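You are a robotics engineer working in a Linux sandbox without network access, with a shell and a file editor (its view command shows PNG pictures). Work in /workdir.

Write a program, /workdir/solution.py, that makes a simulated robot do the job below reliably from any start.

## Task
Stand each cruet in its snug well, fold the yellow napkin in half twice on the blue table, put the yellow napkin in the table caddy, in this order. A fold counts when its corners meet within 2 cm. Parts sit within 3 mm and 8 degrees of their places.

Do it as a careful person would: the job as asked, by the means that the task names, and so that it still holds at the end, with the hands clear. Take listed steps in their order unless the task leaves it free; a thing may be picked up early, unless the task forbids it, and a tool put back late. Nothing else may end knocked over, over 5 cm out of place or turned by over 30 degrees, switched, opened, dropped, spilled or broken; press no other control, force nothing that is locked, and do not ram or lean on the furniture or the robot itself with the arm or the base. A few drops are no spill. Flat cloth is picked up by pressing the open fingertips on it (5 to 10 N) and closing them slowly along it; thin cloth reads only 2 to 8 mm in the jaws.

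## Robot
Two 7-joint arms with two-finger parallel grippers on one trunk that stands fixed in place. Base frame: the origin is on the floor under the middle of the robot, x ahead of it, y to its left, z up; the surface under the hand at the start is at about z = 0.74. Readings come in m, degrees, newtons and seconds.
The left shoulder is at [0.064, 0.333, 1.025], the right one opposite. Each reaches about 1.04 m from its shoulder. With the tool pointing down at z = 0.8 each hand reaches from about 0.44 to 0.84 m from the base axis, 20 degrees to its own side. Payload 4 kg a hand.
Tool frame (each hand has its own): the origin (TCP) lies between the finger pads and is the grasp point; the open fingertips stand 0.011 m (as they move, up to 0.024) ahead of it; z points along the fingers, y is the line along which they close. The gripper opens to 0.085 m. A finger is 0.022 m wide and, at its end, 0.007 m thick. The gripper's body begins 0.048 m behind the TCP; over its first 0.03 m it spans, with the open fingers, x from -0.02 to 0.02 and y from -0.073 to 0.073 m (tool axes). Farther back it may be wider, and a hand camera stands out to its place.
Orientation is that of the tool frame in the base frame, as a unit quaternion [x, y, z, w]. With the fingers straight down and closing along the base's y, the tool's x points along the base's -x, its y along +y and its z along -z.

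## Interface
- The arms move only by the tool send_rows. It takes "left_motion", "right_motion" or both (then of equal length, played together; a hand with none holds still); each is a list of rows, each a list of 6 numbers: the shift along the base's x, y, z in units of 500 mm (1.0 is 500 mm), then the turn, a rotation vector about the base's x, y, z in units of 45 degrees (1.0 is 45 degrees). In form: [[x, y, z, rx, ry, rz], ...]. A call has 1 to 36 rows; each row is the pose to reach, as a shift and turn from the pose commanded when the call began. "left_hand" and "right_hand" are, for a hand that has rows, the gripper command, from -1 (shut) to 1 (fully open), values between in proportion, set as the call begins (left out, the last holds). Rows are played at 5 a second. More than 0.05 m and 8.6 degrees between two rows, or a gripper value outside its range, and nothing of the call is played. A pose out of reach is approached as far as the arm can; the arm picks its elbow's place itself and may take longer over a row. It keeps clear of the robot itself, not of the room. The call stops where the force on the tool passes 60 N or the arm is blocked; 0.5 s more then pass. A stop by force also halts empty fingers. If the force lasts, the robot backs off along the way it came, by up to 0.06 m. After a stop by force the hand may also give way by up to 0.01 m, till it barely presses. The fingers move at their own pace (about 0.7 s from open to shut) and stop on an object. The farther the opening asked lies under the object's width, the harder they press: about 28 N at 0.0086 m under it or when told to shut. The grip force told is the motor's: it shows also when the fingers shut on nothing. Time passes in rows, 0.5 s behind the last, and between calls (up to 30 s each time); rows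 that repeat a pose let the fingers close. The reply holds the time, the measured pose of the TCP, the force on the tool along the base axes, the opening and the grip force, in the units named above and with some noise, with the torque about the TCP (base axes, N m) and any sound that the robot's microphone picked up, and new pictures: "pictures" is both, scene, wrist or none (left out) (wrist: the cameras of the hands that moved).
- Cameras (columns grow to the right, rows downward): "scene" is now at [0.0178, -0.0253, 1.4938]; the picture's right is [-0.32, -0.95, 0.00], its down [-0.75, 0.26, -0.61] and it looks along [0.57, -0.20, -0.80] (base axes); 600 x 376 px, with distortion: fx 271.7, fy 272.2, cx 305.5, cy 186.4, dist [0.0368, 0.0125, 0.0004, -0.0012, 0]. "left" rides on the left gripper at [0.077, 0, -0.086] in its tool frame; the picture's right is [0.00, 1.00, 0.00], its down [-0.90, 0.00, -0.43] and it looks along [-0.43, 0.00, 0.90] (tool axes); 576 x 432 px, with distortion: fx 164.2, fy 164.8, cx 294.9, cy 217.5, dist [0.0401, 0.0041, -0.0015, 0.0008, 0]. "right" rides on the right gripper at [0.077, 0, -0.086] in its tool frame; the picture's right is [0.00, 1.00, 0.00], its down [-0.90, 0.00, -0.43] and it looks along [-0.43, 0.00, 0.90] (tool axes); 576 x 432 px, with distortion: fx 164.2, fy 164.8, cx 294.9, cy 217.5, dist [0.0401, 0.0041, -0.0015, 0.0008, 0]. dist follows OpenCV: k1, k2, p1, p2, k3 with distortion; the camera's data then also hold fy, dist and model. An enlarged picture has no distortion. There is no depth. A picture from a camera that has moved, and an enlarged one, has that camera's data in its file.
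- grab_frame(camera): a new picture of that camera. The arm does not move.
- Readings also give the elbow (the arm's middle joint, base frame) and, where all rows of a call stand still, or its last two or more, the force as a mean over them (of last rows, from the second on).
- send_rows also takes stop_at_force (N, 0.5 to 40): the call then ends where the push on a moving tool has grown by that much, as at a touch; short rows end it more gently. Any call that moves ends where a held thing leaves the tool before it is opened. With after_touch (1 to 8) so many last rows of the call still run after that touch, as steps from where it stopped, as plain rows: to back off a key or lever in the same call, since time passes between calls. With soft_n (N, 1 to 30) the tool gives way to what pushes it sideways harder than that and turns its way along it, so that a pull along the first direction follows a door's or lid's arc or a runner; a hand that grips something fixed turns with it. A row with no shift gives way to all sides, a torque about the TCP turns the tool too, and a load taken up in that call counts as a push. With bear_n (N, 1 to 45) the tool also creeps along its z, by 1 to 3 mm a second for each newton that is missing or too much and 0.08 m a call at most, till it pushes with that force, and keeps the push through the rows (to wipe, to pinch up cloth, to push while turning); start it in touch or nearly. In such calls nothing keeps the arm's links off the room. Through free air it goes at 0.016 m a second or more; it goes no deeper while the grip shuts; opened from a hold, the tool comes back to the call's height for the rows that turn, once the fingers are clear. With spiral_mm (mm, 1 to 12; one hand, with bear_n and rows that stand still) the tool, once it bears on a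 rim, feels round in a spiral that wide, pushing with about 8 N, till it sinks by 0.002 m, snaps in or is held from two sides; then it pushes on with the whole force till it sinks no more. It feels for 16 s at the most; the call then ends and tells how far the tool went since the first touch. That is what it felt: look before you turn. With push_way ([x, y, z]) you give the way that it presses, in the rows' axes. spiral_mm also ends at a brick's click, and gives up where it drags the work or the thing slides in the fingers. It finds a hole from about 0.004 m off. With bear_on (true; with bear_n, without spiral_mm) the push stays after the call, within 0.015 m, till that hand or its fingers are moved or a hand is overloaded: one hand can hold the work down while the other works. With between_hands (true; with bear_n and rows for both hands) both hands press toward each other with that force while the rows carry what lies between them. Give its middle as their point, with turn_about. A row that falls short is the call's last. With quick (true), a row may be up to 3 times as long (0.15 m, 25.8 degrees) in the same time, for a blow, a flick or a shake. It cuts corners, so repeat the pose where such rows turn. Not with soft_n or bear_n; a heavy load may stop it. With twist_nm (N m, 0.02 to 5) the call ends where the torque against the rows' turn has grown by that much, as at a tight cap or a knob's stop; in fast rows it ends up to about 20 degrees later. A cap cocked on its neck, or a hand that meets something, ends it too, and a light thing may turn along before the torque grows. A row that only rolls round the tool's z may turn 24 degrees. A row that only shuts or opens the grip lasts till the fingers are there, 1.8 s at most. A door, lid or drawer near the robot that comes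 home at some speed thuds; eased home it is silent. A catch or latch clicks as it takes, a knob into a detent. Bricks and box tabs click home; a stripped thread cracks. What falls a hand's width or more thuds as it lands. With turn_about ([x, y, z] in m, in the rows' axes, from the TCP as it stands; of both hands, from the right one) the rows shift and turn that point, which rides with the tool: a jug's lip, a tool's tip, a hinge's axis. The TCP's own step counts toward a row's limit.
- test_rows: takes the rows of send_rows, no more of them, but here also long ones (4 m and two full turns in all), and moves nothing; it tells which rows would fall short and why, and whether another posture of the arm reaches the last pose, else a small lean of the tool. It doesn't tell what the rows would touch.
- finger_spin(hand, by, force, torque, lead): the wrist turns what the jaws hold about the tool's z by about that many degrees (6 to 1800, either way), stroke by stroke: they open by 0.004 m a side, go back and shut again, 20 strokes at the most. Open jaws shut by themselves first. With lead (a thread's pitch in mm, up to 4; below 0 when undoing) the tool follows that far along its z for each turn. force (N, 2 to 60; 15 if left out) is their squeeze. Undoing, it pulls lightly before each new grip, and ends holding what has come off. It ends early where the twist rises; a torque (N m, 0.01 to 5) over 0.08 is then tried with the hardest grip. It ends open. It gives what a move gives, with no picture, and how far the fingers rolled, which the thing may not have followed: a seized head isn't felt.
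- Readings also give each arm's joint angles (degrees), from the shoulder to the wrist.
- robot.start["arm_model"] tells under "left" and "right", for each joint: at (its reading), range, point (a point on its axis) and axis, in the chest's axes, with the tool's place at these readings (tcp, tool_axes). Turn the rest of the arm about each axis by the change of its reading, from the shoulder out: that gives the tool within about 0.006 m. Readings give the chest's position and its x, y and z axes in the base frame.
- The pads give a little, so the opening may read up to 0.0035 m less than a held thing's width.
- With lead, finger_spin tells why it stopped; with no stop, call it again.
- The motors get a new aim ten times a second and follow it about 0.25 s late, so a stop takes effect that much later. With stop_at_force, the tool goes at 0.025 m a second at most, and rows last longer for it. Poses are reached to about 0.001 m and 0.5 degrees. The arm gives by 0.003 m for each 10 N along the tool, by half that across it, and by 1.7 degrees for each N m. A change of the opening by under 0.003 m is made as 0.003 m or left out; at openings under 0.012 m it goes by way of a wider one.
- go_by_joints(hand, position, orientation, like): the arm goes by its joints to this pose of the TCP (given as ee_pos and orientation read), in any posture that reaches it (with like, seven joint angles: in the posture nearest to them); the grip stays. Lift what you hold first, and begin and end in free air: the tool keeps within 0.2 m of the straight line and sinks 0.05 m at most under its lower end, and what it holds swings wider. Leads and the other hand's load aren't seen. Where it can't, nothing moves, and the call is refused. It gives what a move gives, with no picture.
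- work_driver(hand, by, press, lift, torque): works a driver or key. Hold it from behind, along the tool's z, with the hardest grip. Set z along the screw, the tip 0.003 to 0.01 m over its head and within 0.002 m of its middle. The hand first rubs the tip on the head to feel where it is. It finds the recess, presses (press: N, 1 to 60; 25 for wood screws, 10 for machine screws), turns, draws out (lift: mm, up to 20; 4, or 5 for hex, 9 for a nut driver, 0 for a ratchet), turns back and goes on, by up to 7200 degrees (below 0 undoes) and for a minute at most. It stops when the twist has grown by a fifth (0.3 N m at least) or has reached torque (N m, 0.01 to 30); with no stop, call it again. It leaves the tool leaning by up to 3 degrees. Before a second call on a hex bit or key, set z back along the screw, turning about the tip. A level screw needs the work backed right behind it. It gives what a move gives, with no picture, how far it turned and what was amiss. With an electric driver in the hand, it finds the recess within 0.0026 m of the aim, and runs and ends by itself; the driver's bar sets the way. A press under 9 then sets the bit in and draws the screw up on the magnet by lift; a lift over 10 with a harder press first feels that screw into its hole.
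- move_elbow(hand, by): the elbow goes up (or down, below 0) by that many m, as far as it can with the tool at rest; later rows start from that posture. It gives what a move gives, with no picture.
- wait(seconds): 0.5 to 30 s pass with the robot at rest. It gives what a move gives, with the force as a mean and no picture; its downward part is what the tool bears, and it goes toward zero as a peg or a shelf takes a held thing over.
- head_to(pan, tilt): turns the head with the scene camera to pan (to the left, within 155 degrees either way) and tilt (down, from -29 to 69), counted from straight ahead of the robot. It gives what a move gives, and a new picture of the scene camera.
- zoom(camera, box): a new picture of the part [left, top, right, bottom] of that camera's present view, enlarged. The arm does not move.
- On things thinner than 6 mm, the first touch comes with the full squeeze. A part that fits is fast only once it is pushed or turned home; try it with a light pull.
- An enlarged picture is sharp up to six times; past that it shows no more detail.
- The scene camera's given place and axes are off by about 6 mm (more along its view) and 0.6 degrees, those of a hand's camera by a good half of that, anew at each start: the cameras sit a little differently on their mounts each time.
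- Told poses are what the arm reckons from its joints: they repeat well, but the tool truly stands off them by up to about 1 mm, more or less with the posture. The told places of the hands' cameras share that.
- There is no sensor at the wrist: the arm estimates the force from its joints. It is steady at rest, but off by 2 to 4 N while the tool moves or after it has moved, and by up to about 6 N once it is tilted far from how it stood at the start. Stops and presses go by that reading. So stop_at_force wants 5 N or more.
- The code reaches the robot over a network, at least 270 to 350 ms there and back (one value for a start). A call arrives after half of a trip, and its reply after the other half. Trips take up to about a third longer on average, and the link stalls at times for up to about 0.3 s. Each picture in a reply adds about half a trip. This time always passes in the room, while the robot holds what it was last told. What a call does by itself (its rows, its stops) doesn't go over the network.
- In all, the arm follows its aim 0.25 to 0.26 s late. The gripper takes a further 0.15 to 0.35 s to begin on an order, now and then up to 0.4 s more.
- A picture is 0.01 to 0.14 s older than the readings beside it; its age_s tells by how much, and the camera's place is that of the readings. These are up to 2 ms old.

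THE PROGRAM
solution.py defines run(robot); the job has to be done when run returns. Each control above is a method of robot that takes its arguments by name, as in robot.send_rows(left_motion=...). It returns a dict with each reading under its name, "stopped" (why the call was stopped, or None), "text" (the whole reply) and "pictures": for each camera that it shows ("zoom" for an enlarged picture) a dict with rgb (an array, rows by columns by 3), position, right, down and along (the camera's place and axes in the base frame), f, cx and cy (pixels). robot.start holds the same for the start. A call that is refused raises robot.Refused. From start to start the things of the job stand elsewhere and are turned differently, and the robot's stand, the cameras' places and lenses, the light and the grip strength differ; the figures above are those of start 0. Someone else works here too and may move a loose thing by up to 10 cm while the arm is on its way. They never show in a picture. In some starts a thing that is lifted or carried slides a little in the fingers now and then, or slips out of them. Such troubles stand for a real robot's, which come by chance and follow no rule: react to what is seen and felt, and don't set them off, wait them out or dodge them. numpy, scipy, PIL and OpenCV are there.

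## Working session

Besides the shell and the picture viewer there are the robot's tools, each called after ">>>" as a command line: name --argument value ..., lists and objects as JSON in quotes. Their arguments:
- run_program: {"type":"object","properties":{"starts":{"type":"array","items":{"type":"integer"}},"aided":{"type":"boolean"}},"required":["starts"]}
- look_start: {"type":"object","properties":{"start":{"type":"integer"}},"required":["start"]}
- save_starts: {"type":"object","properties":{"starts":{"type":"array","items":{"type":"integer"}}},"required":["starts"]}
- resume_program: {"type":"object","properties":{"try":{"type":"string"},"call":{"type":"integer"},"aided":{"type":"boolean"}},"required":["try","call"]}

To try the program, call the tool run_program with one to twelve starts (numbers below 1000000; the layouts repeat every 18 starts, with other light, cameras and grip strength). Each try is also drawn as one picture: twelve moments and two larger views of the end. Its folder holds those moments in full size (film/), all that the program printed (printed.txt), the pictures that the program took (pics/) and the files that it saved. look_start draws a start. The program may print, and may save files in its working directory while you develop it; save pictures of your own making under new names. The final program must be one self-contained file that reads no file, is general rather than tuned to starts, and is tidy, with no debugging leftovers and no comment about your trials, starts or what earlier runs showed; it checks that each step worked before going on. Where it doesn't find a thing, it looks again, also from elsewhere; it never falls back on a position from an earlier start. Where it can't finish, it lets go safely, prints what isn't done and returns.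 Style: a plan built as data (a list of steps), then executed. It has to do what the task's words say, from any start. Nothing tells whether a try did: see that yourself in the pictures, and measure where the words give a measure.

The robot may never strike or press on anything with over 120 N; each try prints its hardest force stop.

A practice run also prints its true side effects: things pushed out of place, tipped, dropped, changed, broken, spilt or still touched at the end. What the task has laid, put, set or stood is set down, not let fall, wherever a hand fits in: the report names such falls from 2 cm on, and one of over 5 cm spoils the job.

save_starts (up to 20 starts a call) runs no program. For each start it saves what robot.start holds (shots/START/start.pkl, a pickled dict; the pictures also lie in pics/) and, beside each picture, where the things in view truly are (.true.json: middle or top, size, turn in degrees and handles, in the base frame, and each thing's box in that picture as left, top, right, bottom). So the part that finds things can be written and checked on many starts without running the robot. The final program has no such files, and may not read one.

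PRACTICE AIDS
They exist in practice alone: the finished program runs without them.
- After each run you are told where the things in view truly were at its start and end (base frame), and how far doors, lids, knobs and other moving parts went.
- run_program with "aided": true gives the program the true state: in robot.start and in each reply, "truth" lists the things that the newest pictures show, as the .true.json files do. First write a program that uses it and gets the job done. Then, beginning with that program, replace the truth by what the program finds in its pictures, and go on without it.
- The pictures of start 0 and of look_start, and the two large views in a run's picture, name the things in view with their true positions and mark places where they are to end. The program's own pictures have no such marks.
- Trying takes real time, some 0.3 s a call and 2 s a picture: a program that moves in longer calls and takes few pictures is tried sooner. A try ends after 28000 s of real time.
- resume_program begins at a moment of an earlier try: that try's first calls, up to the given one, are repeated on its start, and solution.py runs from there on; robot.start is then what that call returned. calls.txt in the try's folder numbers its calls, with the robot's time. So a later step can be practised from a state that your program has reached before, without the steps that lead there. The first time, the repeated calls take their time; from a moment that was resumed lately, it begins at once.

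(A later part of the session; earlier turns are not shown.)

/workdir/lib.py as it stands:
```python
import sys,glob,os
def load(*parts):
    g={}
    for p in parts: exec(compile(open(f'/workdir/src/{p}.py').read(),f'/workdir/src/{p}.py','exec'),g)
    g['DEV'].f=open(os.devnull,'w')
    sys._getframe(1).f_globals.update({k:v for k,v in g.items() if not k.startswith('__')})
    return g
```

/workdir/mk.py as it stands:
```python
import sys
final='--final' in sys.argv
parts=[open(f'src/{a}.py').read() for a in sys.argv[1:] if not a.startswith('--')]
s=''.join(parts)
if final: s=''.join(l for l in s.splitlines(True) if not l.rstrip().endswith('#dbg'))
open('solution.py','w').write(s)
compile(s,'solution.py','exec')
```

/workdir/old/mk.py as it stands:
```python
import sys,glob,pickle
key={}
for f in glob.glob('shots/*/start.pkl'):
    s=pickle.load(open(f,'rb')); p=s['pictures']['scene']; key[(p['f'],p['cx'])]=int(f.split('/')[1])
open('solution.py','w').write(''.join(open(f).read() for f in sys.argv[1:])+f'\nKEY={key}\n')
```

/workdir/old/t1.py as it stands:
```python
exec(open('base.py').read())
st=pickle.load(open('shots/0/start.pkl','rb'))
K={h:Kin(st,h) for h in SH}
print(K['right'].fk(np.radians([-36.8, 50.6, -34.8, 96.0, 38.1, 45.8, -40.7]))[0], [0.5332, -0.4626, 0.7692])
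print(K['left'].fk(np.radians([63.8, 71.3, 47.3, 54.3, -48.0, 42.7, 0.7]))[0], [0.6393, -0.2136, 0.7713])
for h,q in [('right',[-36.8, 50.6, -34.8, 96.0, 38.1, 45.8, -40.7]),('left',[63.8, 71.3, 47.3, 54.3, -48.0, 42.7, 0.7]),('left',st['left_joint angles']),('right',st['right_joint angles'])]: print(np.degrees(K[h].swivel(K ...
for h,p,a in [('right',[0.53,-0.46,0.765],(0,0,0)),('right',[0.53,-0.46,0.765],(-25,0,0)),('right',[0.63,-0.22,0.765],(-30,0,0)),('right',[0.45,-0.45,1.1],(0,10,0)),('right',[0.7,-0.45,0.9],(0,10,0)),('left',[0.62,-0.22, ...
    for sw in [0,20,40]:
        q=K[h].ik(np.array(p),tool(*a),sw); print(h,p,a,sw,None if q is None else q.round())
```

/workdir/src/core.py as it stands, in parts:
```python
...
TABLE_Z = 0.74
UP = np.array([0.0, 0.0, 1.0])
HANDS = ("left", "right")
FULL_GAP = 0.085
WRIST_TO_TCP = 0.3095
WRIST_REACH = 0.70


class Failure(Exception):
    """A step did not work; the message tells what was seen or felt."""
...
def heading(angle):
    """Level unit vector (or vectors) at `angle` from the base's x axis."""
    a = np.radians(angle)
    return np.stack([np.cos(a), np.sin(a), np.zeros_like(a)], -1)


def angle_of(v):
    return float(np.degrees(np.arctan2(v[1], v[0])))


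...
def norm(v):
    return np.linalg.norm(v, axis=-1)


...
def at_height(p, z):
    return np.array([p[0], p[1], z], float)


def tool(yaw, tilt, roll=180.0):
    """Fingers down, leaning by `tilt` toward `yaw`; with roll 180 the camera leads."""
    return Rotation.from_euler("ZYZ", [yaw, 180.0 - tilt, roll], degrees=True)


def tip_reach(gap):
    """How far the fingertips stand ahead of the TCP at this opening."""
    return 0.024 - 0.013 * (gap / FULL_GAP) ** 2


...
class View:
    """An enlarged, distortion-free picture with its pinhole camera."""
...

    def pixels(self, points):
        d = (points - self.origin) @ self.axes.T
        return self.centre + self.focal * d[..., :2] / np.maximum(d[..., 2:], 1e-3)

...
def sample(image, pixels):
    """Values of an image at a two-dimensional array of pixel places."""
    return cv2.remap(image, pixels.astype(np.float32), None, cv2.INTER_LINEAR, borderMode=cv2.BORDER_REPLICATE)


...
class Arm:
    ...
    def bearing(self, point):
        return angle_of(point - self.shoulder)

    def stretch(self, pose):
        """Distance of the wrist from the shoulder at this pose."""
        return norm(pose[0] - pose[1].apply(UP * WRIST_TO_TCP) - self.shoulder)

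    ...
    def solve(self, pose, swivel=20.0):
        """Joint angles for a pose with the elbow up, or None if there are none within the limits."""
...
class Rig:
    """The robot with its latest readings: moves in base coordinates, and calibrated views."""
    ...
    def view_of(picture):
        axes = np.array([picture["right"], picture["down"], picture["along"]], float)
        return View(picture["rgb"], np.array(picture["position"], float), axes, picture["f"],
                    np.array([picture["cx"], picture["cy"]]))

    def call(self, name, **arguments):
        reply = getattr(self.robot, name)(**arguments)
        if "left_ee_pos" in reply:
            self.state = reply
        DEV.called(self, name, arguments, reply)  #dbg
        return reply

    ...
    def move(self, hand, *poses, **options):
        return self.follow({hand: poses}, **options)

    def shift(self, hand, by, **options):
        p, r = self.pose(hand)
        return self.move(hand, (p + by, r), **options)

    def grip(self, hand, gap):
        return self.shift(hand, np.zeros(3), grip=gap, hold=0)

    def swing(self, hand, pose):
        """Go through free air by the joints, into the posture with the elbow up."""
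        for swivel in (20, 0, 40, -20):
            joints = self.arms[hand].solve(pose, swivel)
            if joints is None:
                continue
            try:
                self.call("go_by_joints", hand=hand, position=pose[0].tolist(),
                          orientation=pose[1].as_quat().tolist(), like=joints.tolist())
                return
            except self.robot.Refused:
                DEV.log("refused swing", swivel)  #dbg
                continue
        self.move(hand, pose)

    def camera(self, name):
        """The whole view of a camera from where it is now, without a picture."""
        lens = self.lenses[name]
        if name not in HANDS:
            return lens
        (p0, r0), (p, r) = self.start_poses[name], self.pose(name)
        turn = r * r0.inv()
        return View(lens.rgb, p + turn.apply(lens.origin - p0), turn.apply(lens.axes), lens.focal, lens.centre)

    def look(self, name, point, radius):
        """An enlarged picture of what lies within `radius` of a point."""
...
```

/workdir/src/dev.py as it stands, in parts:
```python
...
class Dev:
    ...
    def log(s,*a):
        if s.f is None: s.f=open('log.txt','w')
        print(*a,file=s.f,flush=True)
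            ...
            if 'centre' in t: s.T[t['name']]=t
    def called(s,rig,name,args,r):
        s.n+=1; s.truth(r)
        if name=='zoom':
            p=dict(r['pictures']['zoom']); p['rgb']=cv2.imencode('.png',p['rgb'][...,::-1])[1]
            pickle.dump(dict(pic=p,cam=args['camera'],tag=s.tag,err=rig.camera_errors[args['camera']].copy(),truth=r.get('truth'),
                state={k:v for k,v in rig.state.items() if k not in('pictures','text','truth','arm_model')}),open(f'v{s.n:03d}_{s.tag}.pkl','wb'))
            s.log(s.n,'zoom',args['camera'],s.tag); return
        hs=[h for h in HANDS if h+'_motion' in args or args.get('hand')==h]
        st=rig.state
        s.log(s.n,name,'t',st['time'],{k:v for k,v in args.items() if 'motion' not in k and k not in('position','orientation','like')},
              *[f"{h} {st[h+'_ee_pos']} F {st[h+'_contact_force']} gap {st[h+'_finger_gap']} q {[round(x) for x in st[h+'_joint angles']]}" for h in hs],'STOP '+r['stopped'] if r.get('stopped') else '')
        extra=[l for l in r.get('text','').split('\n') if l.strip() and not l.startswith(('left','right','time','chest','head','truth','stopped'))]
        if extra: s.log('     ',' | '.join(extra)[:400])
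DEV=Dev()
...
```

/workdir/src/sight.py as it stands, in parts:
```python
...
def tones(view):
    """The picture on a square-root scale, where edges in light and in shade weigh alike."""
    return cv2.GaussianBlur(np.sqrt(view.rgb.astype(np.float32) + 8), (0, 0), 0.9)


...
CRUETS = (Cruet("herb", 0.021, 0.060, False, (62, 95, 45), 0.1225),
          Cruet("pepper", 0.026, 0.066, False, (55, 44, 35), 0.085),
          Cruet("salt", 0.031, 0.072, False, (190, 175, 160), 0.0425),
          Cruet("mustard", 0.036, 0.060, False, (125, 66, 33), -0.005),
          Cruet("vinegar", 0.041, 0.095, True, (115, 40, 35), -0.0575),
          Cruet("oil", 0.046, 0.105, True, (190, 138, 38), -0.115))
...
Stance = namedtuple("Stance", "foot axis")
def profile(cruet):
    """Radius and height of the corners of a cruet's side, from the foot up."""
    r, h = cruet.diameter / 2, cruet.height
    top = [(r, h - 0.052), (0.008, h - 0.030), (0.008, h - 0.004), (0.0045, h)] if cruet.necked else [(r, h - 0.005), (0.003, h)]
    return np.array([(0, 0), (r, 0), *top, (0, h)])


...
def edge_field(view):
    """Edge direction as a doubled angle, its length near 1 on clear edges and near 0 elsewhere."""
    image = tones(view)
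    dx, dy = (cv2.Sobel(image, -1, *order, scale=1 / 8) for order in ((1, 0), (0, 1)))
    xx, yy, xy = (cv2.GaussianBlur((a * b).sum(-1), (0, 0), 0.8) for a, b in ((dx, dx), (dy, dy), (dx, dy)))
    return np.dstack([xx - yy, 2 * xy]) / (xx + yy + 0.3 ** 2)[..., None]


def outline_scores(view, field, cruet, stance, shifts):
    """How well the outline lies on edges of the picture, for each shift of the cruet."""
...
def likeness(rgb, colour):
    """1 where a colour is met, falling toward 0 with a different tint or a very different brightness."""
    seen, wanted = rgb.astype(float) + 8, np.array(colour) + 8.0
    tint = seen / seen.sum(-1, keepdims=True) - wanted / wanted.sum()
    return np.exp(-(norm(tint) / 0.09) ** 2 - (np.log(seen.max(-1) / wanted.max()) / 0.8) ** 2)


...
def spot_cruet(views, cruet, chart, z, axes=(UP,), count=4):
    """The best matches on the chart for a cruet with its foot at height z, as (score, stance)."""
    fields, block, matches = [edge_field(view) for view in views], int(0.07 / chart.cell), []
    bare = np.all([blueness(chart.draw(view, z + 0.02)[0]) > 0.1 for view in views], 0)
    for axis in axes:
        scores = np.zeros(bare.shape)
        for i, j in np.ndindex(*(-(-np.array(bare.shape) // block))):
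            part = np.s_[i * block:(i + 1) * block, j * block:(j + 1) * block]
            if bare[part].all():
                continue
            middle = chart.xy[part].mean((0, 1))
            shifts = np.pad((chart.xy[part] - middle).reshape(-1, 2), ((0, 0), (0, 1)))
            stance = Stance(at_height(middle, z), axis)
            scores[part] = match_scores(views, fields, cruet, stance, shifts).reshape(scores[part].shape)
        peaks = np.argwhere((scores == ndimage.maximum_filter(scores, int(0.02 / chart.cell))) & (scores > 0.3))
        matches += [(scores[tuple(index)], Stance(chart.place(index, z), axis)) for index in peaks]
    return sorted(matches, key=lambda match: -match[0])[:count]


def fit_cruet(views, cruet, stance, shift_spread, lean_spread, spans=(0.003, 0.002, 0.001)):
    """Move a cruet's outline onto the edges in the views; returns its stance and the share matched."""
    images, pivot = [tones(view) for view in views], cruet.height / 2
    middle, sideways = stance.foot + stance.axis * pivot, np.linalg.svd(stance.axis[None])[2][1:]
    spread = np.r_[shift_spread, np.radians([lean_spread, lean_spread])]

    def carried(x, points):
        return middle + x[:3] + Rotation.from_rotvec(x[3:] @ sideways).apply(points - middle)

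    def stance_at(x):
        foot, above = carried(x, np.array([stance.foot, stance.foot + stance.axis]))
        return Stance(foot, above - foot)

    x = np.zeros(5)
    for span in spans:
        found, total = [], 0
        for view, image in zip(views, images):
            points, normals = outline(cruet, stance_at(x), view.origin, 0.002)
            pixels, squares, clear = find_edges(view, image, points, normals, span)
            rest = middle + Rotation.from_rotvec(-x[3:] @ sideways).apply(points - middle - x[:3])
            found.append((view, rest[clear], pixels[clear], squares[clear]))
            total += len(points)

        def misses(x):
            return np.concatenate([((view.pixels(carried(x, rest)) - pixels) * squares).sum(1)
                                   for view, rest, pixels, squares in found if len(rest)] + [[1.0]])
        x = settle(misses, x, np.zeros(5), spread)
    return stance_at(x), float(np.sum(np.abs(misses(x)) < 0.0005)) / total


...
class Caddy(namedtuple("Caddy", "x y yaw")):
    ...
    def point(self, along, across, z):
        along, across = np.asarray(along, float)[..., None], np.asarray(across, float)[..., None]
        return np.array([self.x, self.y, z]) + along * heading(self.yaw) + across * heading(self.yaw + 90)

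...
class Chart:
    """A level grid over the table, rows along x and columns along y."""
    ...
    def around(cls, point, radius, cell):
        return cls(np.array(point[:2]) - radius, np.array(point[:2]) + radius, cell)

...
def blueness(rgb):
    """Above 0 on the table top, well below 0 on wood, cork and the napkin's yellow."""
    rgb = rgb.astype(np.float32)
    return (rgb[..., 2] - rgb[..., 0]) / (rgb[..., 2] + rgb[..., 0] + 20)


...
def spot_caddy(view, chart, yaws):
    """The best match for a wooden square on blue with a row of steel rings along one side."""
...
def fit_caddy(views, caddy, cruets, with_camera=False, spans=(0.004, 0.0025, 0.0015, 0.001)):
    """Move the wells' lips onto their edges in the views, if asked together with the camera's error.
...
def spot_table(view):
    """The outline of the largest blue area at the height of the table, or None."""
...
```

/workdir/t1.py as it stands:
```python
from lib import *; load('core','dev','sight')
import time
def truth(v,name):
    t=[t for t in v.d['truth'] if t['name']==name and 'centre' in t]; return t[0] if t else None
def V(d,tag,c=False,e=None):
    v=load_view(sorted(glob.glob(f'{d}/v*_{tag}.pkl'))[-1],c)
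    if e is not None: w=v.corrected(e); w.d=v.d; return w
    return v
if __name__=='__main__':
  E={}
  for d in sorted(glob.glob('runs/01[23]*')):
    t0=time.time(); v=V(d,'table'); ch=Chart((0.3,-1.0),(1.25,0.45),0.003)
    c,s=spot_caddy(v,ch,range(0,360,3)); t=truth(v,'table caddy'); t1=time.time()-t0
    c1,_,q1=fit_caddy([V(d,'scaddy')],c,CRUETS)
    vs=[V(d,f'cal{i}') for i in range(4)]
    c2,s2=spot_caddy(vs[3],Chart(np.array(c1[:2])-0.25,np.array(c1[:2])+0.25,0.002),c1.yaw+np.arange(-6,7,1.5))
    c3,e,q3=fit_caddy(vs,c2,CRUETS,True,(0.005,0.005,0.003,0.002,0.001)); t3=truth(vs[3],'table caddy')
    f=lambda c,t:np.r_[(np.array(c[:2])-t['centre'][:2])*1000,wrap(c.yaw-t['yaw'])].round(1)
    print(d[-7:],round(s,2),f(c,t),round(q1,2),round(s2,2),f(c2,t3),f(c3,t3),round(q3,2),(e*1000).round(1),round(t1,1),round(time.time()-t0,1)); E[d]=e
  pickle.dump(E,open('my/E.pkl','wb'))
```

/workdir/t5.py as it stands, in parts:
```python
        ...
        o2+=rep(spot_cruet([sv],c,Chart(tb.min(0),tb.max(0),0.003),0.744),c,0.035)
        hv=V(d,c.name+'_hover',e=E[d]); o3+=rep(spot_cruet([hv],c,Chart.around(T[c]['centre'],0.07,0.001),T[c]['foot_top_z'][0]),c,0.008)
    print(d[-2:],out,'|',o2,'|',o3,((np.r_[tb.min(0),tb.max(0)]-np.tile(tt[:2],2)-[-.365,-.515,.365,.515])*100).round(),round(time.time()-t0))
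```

```bash
cd /workdir; python - <<'EOF'
s=open('src/core.py').read()
s=s.replace('''    def pixels(self, points):''','''    def coarse(self, point, cell):
        """The picture shrunk until a pixel is at least `cell` wide at the distance of `point`."""
        scale = min(1.0, norm(point - self.origin) / self.focal / cell)
        rgb = cv2.resize(self.rgb, None, fx=scale, fy=scale, interpolation=cv2.INTER_AREA)
        return View(rgb, self.origin, self.axes, self.focal * scale, (self.centre + 0.5) * scale - 0.5)

    def pixels(self, points):''')
open('src/core.py','w').write(s)
s=open('src/sight.py').read()
s=s.replace('''    fields, block, matches = [edge_field''','''    views = [view.coarse(at_height(chart.xy.mean((0, 1)), z), 0.0009) for view in views]
    fields, block, matches = [edge_field''')
s=s.replace('''    x = np.zeros(5)
    for span in spans:
        found, total''','''    x = np.zeros(5)
    for span in spans:
        found, total''')
s=s.replace('''    images, pivot = [tones(view) for view in views], cruet.height / 2''','''    views = [view.coarse(stance.foot, 0.0004) for view in views]
    images, pivot = [tones(view) for view in views], cruet.height / 2''')
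open('src/sight.py','w').write(s)
EOF
cat > t6.py <<'EOF'
from t1 import *
E=pickle.load(open('my/E.pkl','rb')); rng=np.random.default_rng(0)
R={c.name:[] for c in CRUETS}
for d in sorted(glob.glob('runs/01[23]*')):
  for c in CRUETS:
    try: vn,vh,vc=[V(d,c.name+'_'+k,e=E[d]) for k in('near','held','carried')]
    except IndexError: continue
    if vc.d['state']['right_finger_gap']<c.diameter-0.003: continue
    def pose(v): return np.array(v.d['state']['right_ee_pos']),Rotation.from_quat(v.d['state']['right_orientation'])
    def tf(v): t=truth(v,c.name+' cruet'); return at_height(t['centre'],t['foot_top_z'][0])
    Rh=Rotation.from_euler('z',-angle_of(pose(vh)[1].apply(UP)),degrees=True); Rc=Rotation.from_euler('z',-angle_of(pose(vc)[1].apply(UP)),degrees=True)
    s1,q1=fit_cruet([vn],c,Stance(tf(vn)+[*rng.normal(0,0.002,2),0],UP),[.004,.004,.0001],0.02,(0.005,0.003,0.002,0.001))
    s2,q2=fit_cruet([vh],c,s1,[.003,.003,.003],0.02)
    (p0,r0),(p1,r1)=pose(vh),pose(vc); T=r1*r0.inv(); s=Stance(p1+T.apply(s2.foot-p0),T.apply(s2.axis))
    w=vc.coarse(s.foot,0.0007); sh=np.array([[0,0,-z]+heading(angle_of(r1.apply(UP)))*x for z in np.arange(-0.002,0.022,0.001) for x in np.arange(-0.004,0.0041,0.001)])
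    sc=outline_scores(w,edge_field(w),c,s,sh); s3,q3=fit_cruet([vc],c,Stance(s.foot+sh[sc.argmax()],s.axis),[.002,.002,.003],0.02,(0.002,0.001,0.001))
    true=Rc.apply(tf(vc)-p1)-Rh.apply(tf(vh)-p0); est=Rc.apply(s3.foot-p1)-Rh.apply(s2.foot-p0)
    R[c.name].append(np.r_[Rh.apply(s1.foot-tf(vn))*1e3,q1,Rh.apply(s2.foot-tf(vh))*1e3,q2,(est-true)*1e3,q3])
    if norm(est-true)>0.003: print(d[-2:],c.name,true*1e3,est*1e3,q3)
for k,a in R.items(): a=np.array(a); print(k[:3],'mean',a.mean(0).round(1),'\n    std ',a.std(0).round(1),a[:,[3,7,11]].min(0).round(2))
EOF
python t6.py 2>&1| head -40
```

```text
t4 mustard [-0.5178 -0.3837 -0.7   ] [  0.6386   0.8224 -11.4303] 0.6976744186046512
t4 vinegar [-0.26   -1.6395 -1.1   ] [ 0.214   1.2757 -0.197 ] 0.8857142857142857
t7 pepper [ 0.5283 -0.4153 -0.4   ] [-1.0214  0.2628  2.6623] 0.7787610619469026
20 pepper [-0.9648  0.545  -2.1   ] [ -0.7626  -0.8587 -14.333 ] 0.7130434782608696
20 salt [ -1.1959   0.5627 -13.1   ] [  0.825   -1.471  -10.1913] 0.8015267175572519
20 mustard [-1.1552  1.3509  0.1   ] [ 0.5764 -1.259   0.3189] 0.813953488372093
20 vinegar [-1.9193  1.0669 -6.5   ] [-4.8396 -0.8192 -1.9166] 0.5586206896551724
20 oil [-0.2768  0.0837 -0.6   ] [ -0.2426  -1.3593 -15.7006] 0.6134969325153374
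23 vinegar [-1.0517 -0.6399 -1.3   ] [ -1.4095   0.6592 -13.7903] 0.6285714285714286
26 mustard [ 0.1604 -0.4372  0.    ] [-2.7392 -0.2924  2.678 ] 0.752
27 mustard [ 0.4525 -0.1151 -0.5   ] [  4.441    0.4182 -21.05  ] 0.7321428571428571
28 pepper [0.5152 0.461  0.2   ] [ -0.5797   1.2237 -19.9403] 0.7217391304347827
33 herb [0.574  0.0313 0.2   ] [ -3.5702   0.4574 -15.2799] 0.6464646464646465
35 pepper [ 0.0048  0.3466 -0.1   ] [ -2.0009  -0.8222 -15.5094] 0.6347826086956522
35 salt [-0.2204 -0.1998 -0.2   ] [ -2.4811  -0.8108 -16.5881] 0.7099236641221374
35 mustard [-0.437  -0.7069 -0.2   ] [ -3.2363   0.617  -19.9561] 0.49612403100775193
35 oil [-0.7032 -0.3822  0.2   ] [ -0.7806  -1.8489 -14.7613] 0.6748466257668712
her mean [-0.9  0.1  0.   1.  -1.1 -0.1  0.4  0.8 -0.1 -0.  -1.2  0.8] 
    std  [1.3 1.4 0.  0.  1.2 1.2 0.9 0.1 1.4 0.5 4.  0.1] [0.89 0.69 0.65]
pep mean [-0.7 -0.3  0.   0.9 -0.9 -0.4  0.1  0.8 -0.6  0.3 -3.   0.8] 
    std  [1.3 1.1 0.  0.1 1.2 1.1 2.2 0.1 0.9 0.8 7.  0.1] [0.5  0.68 0.63]
sal mean [-0.7  0.2  0.   1.  -0.7  0.   1.1  0.9 -0.1 -0.1 -0.8  0.9] 
    std  [1.  1.3 0.  0.  1.  1.3 1.1 0.  1.3 0.9 4.6 0.1] [0.81 0.88 0.71]
mus mean [-0.3  0.2  0.   0.9 -0.4  0.1  1.5  0.9  0.1  0.  -3.1  0.8] 
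    std  [1.8 1.5 0.  0.1 1.3 1.3 2.3 0.1 1.8 1.1 7.6 0.1] [0.49 0.59 0.5 ]
vin mean [-0.4 -0.1 -0.   0.9 -0.4 -0.3 -0.5  0.8 -0.4 -0.  -0.2  0.8] 
    std  [1.5 1.6 0.  0.1 1.4 1.9 1.1 0.1 1.2 1.3 3.6 0.1] [0.52 0.56 0.56]
oil mean [-0.7  0.1 -0.   0.9 -0.8 -0.3 -0.   0.9 -0.1 -0.1 -2.5  0.8] 
    std  [1.2 1.5 0.1 0.  1.1 1.3 1.3 0.1 0.6 1.  5.4 0.1] [0.85 0.78 0.61]
```

```bash
cd /workdir; python - <<'EOF'
s=open('src/core.py').read()
s=s.replace('''WRIST_REACH = 0.70
''','''WRIST_REACH = 0.70
HAND_CAMERA = np.array([0.077, 0.0, -0.086])
FREE_Z = 0.93
''')
s=s.replace('''def tip_reach(gap):''','''def raised(pose, z):
    """The pose, lifted to height z if it is lower."""
    return at_height(pose[0], max(z, pose[0][2])), pose[1]


def viewpoint(target, distance, yaw, tilt, roll=180.0):
    """The pose in which a hand's camera sees `target` well clear of the fingers."""
    turn = tool(yaw, tilt, roll)
    return target - turn.apply(HAND_CAMERA + UP * distance), turn


def tip_reach(gap):''')
a=s.index('    def swing(self'); b=s.index('    def camera(self')
s=s[:a]+'''    def arrived(self, hand, pose, within=0.005):
        p, r = self.pose(hand)
        return norm(p - pose[0]) < within and np.degrees((r * pose[1].inv()).magnitude()) < 4

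    def swing(self, hand, pose):
        """Rise into free air, go by the joints into the posture with the elbow up, and come down."""
        if self.pose(hand)[0][2] < FREE_Z - 0.02:
            self.move(hand, raised(self.pose(hand), FREE_Z), hold=0)
        above = raised(pose, FREE_Z)
        for swivel in (20, 0, 40, -20):
            joints = self.arms[hand].solve(above, swivel)
            if joints is None:
                continue
            try:
                self.call("go_by_joints", hand=hand, position=above[0].tolist(),
                          orientation=above[1].as_quat().tolist(), like=joints.tolist())
                break
            except self.robot.Refused:
                DEV.log("refused swing", swivel)  #dbg
                continue
        if not self.arrived(hand, pose):
            self.move(hand, above, pose)
        return self.arrived(hand, pose, 0.02)

    def turn_head(self, point):
        sight = point - self.lenses["scene"].origin
        tilt = float(np.degrees(np.arctan2(-sight[2], norm(sight[:2]))))
        reply = self.call("head_to", pan=angle_of(sight), tilt=min(tilt, 68.0))
        self.lenses["scene"] = self.view_of(reply["pictures"]["scene"])

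'''+s[b:]
open('src/core.py','w').write(s)
EOF
cat > src/cruets.py <<'EOF'


# ---------------------------------------------------------------- what is known, and looking

PARKED = {"left": (np.array([0.32, 0.42, 1.10]), tool(20, 0)), "right": (np.array([0.33, -0.72, 1.08]), tool(-50, 0))}
TRAY_FLOOR = 0.746


class Job:
    """The robot and what it has found out about the table."""

    def __init__(self, robot):
        self.rig = Rig(robot)
        self.table = None
        self.caddy = None
        self.stances = {}
        self.seated = set()

    def on_table(self, point):
        """How far inside the table's outline a point lies."""
        return cv2.pointPolygonTest(self.table, (float(point[0]), float(point[1])), True)

    def standing(self, cruet):
        return Stance(self.caddy.well(cruet), UP) if cruet in self.seated else self.stances[cruet]

    def posts(self, but=None):
        """The cruets as upright cylinders: rows of x, y, radius and height of the top."""
        return np.array([post for cruet in self.stances if cruet != but
                         for post in posts_of(cruet, self.standing(cruet))]).reshape(-1, 4)


def posts_of(cruet, stance):
    corners = profile(cruet)[2:-1]
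    if stance.axis[2] < 0.7:
        return [(*(stance.foot + stance.axis * h)[:2], cruet.diameter / 2, stance.foot[2] + cruet.diameter / 2)
                for h in np.arange(0.005, cruet.height, 0.01)]
    steps = [(r, h) for low, high in zip(corners, corners[1:]) for r, h in np.linspace(low, high, 3)]
    return [(*stance.foot[:2], r, stance.foot[2] + h) for r, h in steps]


def park(job, *hands):
    for hand in hands:
        if not job.rig.arrived(hand, PARKED[hand], 0.03):
            job.rig.swing(hand, PARKED[hand])


def view_table(job):
    """The head camera's picture of the whole table, with both arms out of the way."""
    park(job, *HANDS)
    DEV.tag = "table"  #dbg
    return job.rig.look("scene", at_height(job.table.mean(0), TABLE_Z), 0.6)


def find_table(job):
    park(job, *HANDS)
    for pan in (0, -45, 45):
        job.rig.turn_head(heading(pan) * 0.7 + UP * TABLE_Z)
        DEV.tag = "room"  #dbg
        job.table = spot_table(job.rig.look("scene", heading(pan) * 0.7 + UP * TABLE_Z, 2.0))
        if job.table is not None:
            job.rig.turn_head(at_height((job.table.min(0) + job.table.max(0)) / 2, TABLE_Z) * [0.85, 1, 1])
            outline_now = spot_table(view_table(job))
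            job.table = job.table if outline_now is None else outline_now
            return
    raise Failure("no blue table is in sight")


def find_caddy(job):
    """Find the caddy roughly, with the head camera."""
    yaws = np.arange(0, 360, 3) if job.caddy is None else job.caddy.yaw + np.arange(-45, 46, 2)
    caddy, score = spot_caddy(view_table(job), Chart(job.table.min(0) - 0.1, job.table.max(0) + 0.1, 0.003), yaws)
    DEV.log("caddy", caddy, score)  #dbg
    if score < 0.7:
        raise Failure("the caddy is not in sight")
    job.caddy = caddy


def view_wells(job, tilt=45, roll=180, distance=0.26):
    middle = job.caddy.point(0, WELL_ROW, CADDY_TOP)
    job.rig.swing("right", viewpoint(middle, distance, job.rig.arms["right"].bearing(middle), tilt, roll))
    DEV.tag = "wells"  #dbg
    return job.rig.look("right", middle, 0.17)


def measure_wells(job):
    """Look at the wells from four sides, for the caddy's place and the right camera's true mounting."""
    find_caddy(job)
    job.rig.camera_errors["right"] = np.zeros(6)
    views = [view_wells(job, *angles) for angles in ((45, 100, 0.28), (58, 180, 0.36), (45, 260, 0.28), (40, 180, 0.28))]
    guess, _ = spot_caddy(views[-1], Chart.around(job.caddy, 0.2, 0.002), job.caddy.yaw + np.arange(-6, 7, 1.5))
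    caddy, error, share = fit_caddy(views, guess, CRUETS, True, (0.005, 0.005, 0.003, 0.002, 0.001))
    DEV.log("calibrated", caddy, error * 1000, share)  #dbg
    if share < 0.55:
        raise Failure("the views of the wells do not agree")
    job.caddy, job.rig.camera_errors["right"] = caddy, error


def track_caddy(job, view, cruet):
    """Bring the caddy's place up to date from a close view; tells whether the cruet's well was seen."""
    for wide in (False, True):
        guess = job.caddy
        if wide:
            guess, _ = spot_caddy(view, Chart.around(guess, 0.3, 0.002), guess.yaw + np.arange(-20, 21, 1.5))
        caddy = fit_caddy([view], guess, CRUETS)[0]
        caddy, _, share = fit_caddy([view], caddy, [cruet], spans=(0.001,))
        DEV.log("track", wide, np.array(caddy) - job.caddy, share)  #dbg
        if share > 0.5:
            job.caddy = caddy
            return True
    return False


def ground_under(views, cruet, foot):
    """The height of what a cruet stands on: the blue table, or else a tray."""
    ring = at_height(foot, TABLE_Z) + heading(np.arange(0, 360, 15)) * (cruet.diameter / 2 + 0.003)
    blue = np.mean([blueness(sample(view.rgb, view.pixels(ring)[None])) > 0.05 for view in views])
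    return TABLE_Z if blue > 0.25 else TRAY_FLOOR


def survey(job, cruets, spot):
    """Look at a spot from three sides with the right hand, and note which of the cruets are there."""
    rig, spot = job.rig, at_height(spot, 0.77)
    views = []
    for turn, tilt in ((-40, 28), (0, 15), (40, 28)):
        rig.swing("right", viewpoint(spot, 0.36, rig.arms["right"].bearing(spot) + turn, tilt))
        DEV.tag = "survey"  #dbg
        views.append(rig.look("right", spot, 0.22))
    matches = [(score, cruet, stance) for cruet in cruets
               for score, stance in spot_cruet(views, cruet, Chart.around(spot, 0.23, 0.002), TABLE_Z + 0.004)]
    for score, cruet, stance in sorted(matches, key=lambda match: -match[0]):
        crowded = any(norm(job.standing(other).foot - stance.foot) < (other.diameter + cruet.diameter) / 2
                      for other in job.stances)
        if cruet in job.stances or crowded or score < 0.55 or job.on_table(stance.foot) < -0.02:
            continue
        foot = at_height(stance.foot, ground_under(views, cruet, stance.foot))
        stance, share = fit_cruet(views, cruet, Stance(foot, UP), (0.003, 0.003, 0.0002), 0.02)
        DEV.log("found", cruet.name, round(score, 2), stance.foot, round(share, 2), DEV.off(cruet, stance))  #dbg
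        if share > 0.55:
            job.stances[cruet] = stance


def find_cruets(job, spots=()):
    """Find all cruets whose place is not known: first at the given spots, then where the head sees a likeness."""
    spots, searched = list(spots), []
    for _ in range(4):
        missing = [cruet for cruet in CRUETS if cruet not in job.stances]
        if not missing:
            return
        if not spots:
            view, chart = view_table(job), Chart(job.table.min(0), job.table.max(0), 0.003)
            hints = [[stance.foot for _, stance in spot_cruet([view], cruet, chart, TABLE_Z, count=12)
                      if all(norm((stance.foot - old)[:2]) > 0.1 for old in searched)] for cruet in missing]
            hints = np.array([places[0] for places in hints if places])
            if not len(hints):
                break
            hints = hints[norm(hints - hints[norm(hints[:, None] - hints).sum(1).argmin()]) < 0.3]
            spots = [(hints.min(0) + hints.max(0)) / 2]
        searched.append(spots.pop(0))
        survey(job, missing, searched[-1])
    missing = [cruet.name for cruet in CRUETS if cruet not in job.stances]
    if missing:
        raise Failure("not found: " + ", ".join(missing))


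# ---------------------------------------------------------------- standing the cruets in their wells

GRASP_HEIGHT = 0.048
PICK_PLAY, PLACE_PLAY = 0.014, 0.006
Carry = namedtuple("Carry", "merit room tilt pick_yaw place_yaw")


def hand_spheres(gap):
    """The hand as spheres in the tool frame: rows of x, y, z and radius."""
    half, tip = gap / 2, tip_reach(gap)
    links = ((0.007, 0.004, 0.004, 0.005), (0.007, 0.004, 0.014, 0.005), (0.007, 0.004, 0.024, 0.005),
             (0.005, 0.007, 0.034, 0.009), (0.009, 0.008, 0.047, 0.011), (0.004, 0.022, 0.050, 0.010))
    finger = [(side * x, half + y, tip - back, r) for x, y, back, r in links for side in (1, -1)]
    finger += [(0, half / 2 + 0.042, -0.058, 0.013), (0, 0.058, -0.08, 0.014)]
    body = [(0, 0, z, 0.04) for z in (-0.10, -0.13)] + [(0, 0, z, 0.048) for z in (-0.17, -0.21, -0.26, -0.31)]
    camera = [(0.08, y, -0.10, 0.03) for y in (-0.02, 0, 0.02)]
    return np.array(finger + [(x, -y, z, r) for x, y, z, r in finger] + body + camera)


def clearance(pose, spheres, posts):
    """The least distance between spheres that ride on the tool and upright cylinders."""
    if not len(posts):
        return 1.0
    centres = (pose[0] + pose[1].apply(spheres[:, :3]))[:, None]
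    beside, above = norm(centres[..., :2] - posts[:, :2]) - posts[:, 2], centres[..., 2] - posts[:, 3]
    distance = np.hypot(np.maximum(beside, 0), np.maximum(above, 0)) + np.minimum(np.maximum(beside, above), 0)
    return float((distance - spheres[:, 3:]).min())


def best_heading(arm, point, tilt, gap, posts):
    """The roomiest way to reach a point at this tilt, as (merit, room, yaw)."""
    spheres, options = hand_spheres(gap), []
    for turn in range(-80, 81, 10):
        yaw = arm.bearing(point) + turn
        if 0.30 < arm.stretch((point, tool(yaw, tilt))) < WRIST_REACH - 0.005:
            room = clearance((point, tool(yaw, tilt)), spheres, posts)
            options.append((min(room, 0.012) - abs(turn) * 3e-5, room, yaw))
    for merit, room, yaw in sorted(options, reverse=True):
        postures = [arm.solve((point + UP * lift, tool(yaw, tilt))) for lift in (0, 0.12)]
        if all(joints is not None for joints in postures):
            straight_wrist = max(0, 25 - min(joints[5] for joints in postures))
            return merit - 1e-4 * straight_wrist, room, yaw
    return -1.0, -1.0, 0.0


def plan_carry(job, cruet):
    """The tilt and the two headings that leave the hand most room at the cruet and at its well."""
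    arm, posts, options = job.rig.arms["right"], job.posts(cruet), []
    for tilt in range(30 if cruet.necked else 14, 56, 8):
        pick = best_heading(arm, job.stances[cruet].foot + UP * GRASP_HEIGHT, tilt, cruet.diameter + PICK_PLAY, posts)
        place = best_heading(arm, job.caddy.well(cruet) + UP * GRASP_HEIGHT, tilt, cruet.diameter + PLACE_PLAY, posts)
        merit = min(pick[0], place[0]) + 0.3 * max(pick[0], place[0]) - tilt * 2e-5
        options.append(Carry(merit, min(pick[1], place[1]), tilt, pick[2], place[2]))
    return max(options)


def cruet_order(job):
    """Narrow ones first, so that no tall one stands beside the next well, unless one is hemmed in."""
    order, seated = [], set(job.seated)
    while len(order) < len(CRUETS):
        rooms = {}
        for cruet in CRUETS:
            if cruet not in order and max(rooms.values(), default=0) < 0.005:
                rooms[cruet] = plan_carry(job, cruet).room
        order.append(max(rooms, key=rooms.get))
        job.seated.add(order[-1])
    job.seated = seated
    return order


def sight_cruet(job, cruet, stance, within):
    """Look for a cruet within some distance of where it should stand; returns its stance or None."""
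    view = job.rig.look("right", stance.foot + UP * cruet.height / 2, 0.07 + within)
    for score, match in spot_cruet([view], cruet, Chart.around(stance.foot, within, 0.001), stance.foot[2], count=2):
        match, share = fit_cruet([view], cruet, match, (0.003, 0.003, 0.0001), 0.02)
        DEV.log("sight", cruet.name, round(score, 2), round(share, 2), (match.foot - stance.foot) * 1000, DEV.off(cruet, match))  #dbg
        if score > 0.4 and share > 0.6:
            return match
    return None


def refit_cruet(job, cruet, stance):
    """The cruet's exact stance from right above it, or None if it is not there."""
    view = job.rig.look("right", stance.foot + UP * cruet.height * 0.7, 0.05)
    match, share = fit_cruet([view], cruet, stance, (0.003, 0.003, 0.0001), 0.02, (0.004, 0.003, 0.002, 0.001))
    DEV.log("refit", cruet.name, round(share, 2), (match.foot - stance.foot) * 1000, DEV.off(cruet, match))  #dbg
    return match if share > 0.5 and norm(match.foot - stance.foot) < 0.006 else None


def lose(job, cruet, spot, why):
    """Note that a cruet has to be looked for, and give up this attempt."""
    job.stances.pop(cruet, None)
    job.seated.discard(cruet)
    job.last_seen = [spot]
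    raise Failure(f"the {cruet.name} cruet {why}")


def pick_cruet(job, cruet):
    """Grasp a standing cruet; returns the carry and where its foot is from the TCP, in tool axes."""
    rig, stance = job.rig, job.stances[cruet]
    carry = plan_carry(job, cruet)
    DEV.log("PLAN", cruet.name, carry); DEV.tag = cruet.name + "_hover"  #dbg
    if carry.room < -0.002:
        raise Failure(f"there is no room for the hand at the {cruet.name} cruet")
    turn = tool(carry.pick_yaw, carry.tilt)
    rig.swing("right", viewpoint(stance.foot + UP * 0.03, 0.30, carry.pick_yaw, min(carry.tilt, 25)))
    rig.grip("right", FULL_GAP)
    stance = sight_cruet(job, cruet, stance, 0.01) or lose(job, cruet, stance.foot, "is no longer where it stood")
    over = (stance.foot + UP * (cruet.height + 0.03), turn)
    rig.move("right", raised(over, 0.90), over, grip=cruet.diameter + PICK_PLAY)
    DEV.tag = cruet.name + "_near"  #dbg
    if not rig.arrived("right", over):
        raise Failure(f"the hand does not get over the {cruet.name} cruet")
    stance = refit_cruet(job, cruet, stance) or lose(job, cruet, stance.foot, "is no longer where it stood")
    job.stances[cruet] = stance
    grasp = (stance.foot + UP * GRASP_HEIGHT, turn)
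    rig.move("right", raised(grasp, over[0][2]), grasp, step=0.02, stop_at_force=9)
    DEV.tag = cruet.name + "_open"  #dbg
    if not rig.arrived("right", grasp) or refit_cruet(job, cruet, stance) is None:
        lose(job, cruet, stance.foot, "is not between the fingers")
    rig.grip("right", 0.0)
    if abs(rig.gap("right") - cruet.diameter + 0.0007) > 0.002:
        gap = rig.gap("right")
        rig.grip("right", cruet.diameter + PICK_PLAY)
        lose(job, cruet, stance.foot, f"was not grasped: the fingers read {gap * 1000:.0f} mm")
    DEV.tag = cruet.name + "_held"  #dbg
    stance = refit_cruet(job, cruet, stance) or stance
    p, r = rig.pose("right")
    return carry, r.inv().apply(stance.foot - p)


def holds(job, cruet):
    return job.rig.gap("right") > cruet.diameter - 0.005


def carry_cruet(job, cruet, goal):
    """Take the held cruet to above `goal`, no higher than the other cruets make it necessary."""
    rig, start, posts = job.rig, job.rig.pose("right"), job.posts(cruet)
    load = np.r_[start[1].inv().apply(UP * (cruet.diameter / 2 - GRASP_HEIGHT - 0.015)), cruet.diameter / 2]
    spheres, turn = np.vstack([hand_spheres(cruet.diameter), load]), (goal[1] * start[1].inv()).as_rotvec()
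    for z in np.arange(0.86, 0.95, 0.01):
        way = [(at_height(start[0] + (goal[0] - start[0]) * s, z), Rotation.from_rotvec(turn * s) * start[1])
               for s in np.linspace(0, 1, 40)]
        if min(clearance(pose, spheres, posts) for pose in way) > 0.008:
            break
    stopped = rig.move("right", way[0], way[-1], step=0.035, hold=2)
    if stopped:
        rig.call("wait", seconds=1.0)
    if not holds(job, cruet):
        lose(job, cruet, rig.pose("right")[0], "slipped out of the fingers")
    if not rig.arrived("right", way[-1], 0.01):
        rig.swing("right", way[-1])


def lower_cruet(job, cruet, foot, turn, offset):
    """Lower the held cruet until it bears; returns how far above `foot` it stopped, but for any slide."""
    rig, goal = job.rig, foot - turn.apply(offset)
    rig.move("right", (at_height(goal, rig.pose("right")[0][2]), turn), (goal + UP * 0.045, turn), step=0.03, hold=2)
    drift = at_height(rig.pose("right")[0] - goal, 0)
    if norm(drift) > 0.003:
        raise Failure(f"the hand does not get the {cruet.name} cruet over its place")
    rig.move("right", (goal + UP * 0.04, turn), (goal - UP * 0.004, turn), step=0.01, stop_at_force=9)
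    return rig.pose("right")[0][2] - goal[2]


def release_cruet(job, cruet):
    job.rig.grip("right", cruet.diameter + PLACE_PLAY)
    job.rig.move("right", raised(job.rig.pose("right"), CADDY_FLOOR + cruet.height + 0.05), step=0.03, hold=0)


def insert_cruet(job, cruet, carry, offset):
    """Bring the held cruet to its well and push it home; tells whether it went in."""
    rig, turn = job.rig, tool(carry.place_yaw, carry.tilt)
    for back in (0.07, 0.12, 0.04, 0.10):
        before = job.caddy.well(cruet)
        carry_cruet(job, cruet, (before - heading(carry.place_yaw) * (back + 0.002 * max(0, 40 - carry.tilt)), turn))
        DEV.tag = cruet.name + "_well"  #dbg
        if track_caddy(job, rig.look("right", at_height(before, CADDY_TOP), 0.09 if back == 0.07 else 0.2), cruet):
            if norm(job.caddy.well(cruet) - before) < 0.02:
                break
    else:
        return False
    well = job.caddy.well(cruet)
    left = lower_cruet(job, cruet, well, turn, offset)
    DEV.log("LOWERED", cruet.name, round(left, 4))  #dbg
    down = dict(hold=2, bear_n=10, push_way=[0, 0, -1])
    if left > 0.0155:
        rig.shift("right", np.zeros(3), spiral_mm=5, **down)
    elif left > 0.002:
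        rig.shift("right", np.zeros(3), soft_n=4, **dict(down, hold=8))
    p, r = rig.pose("right")
    DEV.log("SEAT", cruet.name, (p + r.apply(offset) - well) * 1000)  #dbg
    if not holds(job, cruet):
        lose(job, cruet, p, "slipped out of the fingers")
    stands_at = (p + r.apply(offset))[2] - well[2]
    return stands_at < 0.0155 or left - stands_at > 0.012


def set_cruet_aside(job, cruet, offset):
    """Stand the held cruet on the caddy's floor, from where it can be grasped afresh."""
    spot, turn = job.caddy.point(0, -0.02, CADDY_FLOOR), job.rig.pose("right")[1]
    carry_cruet(job, cruet, (spot, turn))
    lower_cruet(job, cruet, spot, turn, offset)
    release_cruet(job, cruet)
    job.stances[cruet] = Stance(spot, UP)


def stand_cruet(job, cruet):
    rig = job.rig
    if cruet not in job.stances:
        find_cruets(job, job.last_seen)
    carry, offset = pick_cruet(job, cruet)
    if not insert_cruet(job, cruet, carry, offset):
        set_cruet_aside(job, cruet, offset)
        find_caddy(job)
        raise Failure(f"the {cruet.name} cruet did not go into its well")
    p, r = rig.pose("right")
    stance = Stance(at_height(p + r.apply(offset), CADDY_FLOOR), UP)
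    release_cruet(job, cruet)
    rig.move("right", raised(viewpoint(stance.foot + UP * 0.04, 0.22, carry.place_yaw, 32), 0.90), grip=FULL_GAP)
    DEV.tag = cruet.name + "_stood"  #dbg
    if sight_cruet(job, cruet, stance, 0.005) is None:
        lose(job, cruet, stance.foot, "is not seen in its well")
    job.seated.add(cruet)
EOF
cat > src/main0.py <<'EOF'

def run(robot):
    job = Job(robot); DEV.truth(robot.start)
    def do(f, *a):
        for i in range(3):
            try: return f(job, *a)
            except Failure as e: print('retry:', e); DEV.log('FAIL', e)
    do(find_table); do(measure_wells); do(find_cruets)
    for c in cruet_order(job): do(stand_cruet, c)
    view_table(job)
EOF
python - <<'EOF'
s=open('/workdir/src/dev.py').read()
s=s.replace("    def called(s,","""    def off(s,c,st):
        t=s.T.get(c.name+' cruet')
        return '' if t is None else f"err {((st.foot+st.axis*c.height/2-t['centre'])*1000).round(1)}"
    def called(s,""")
open('/workdir/src/dev.py','w').write(s)
s=open('/workdir/src/cruets.py').read()
s=s.replace("        self.seated = set()\n","        self.seated = set()\n        self.last_seen = []\n",1)
open('/workdir/src/cruets.py','w').write(s)
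EOF
python mk.py core dev sight cruets main0
```

```text
(no output)
```

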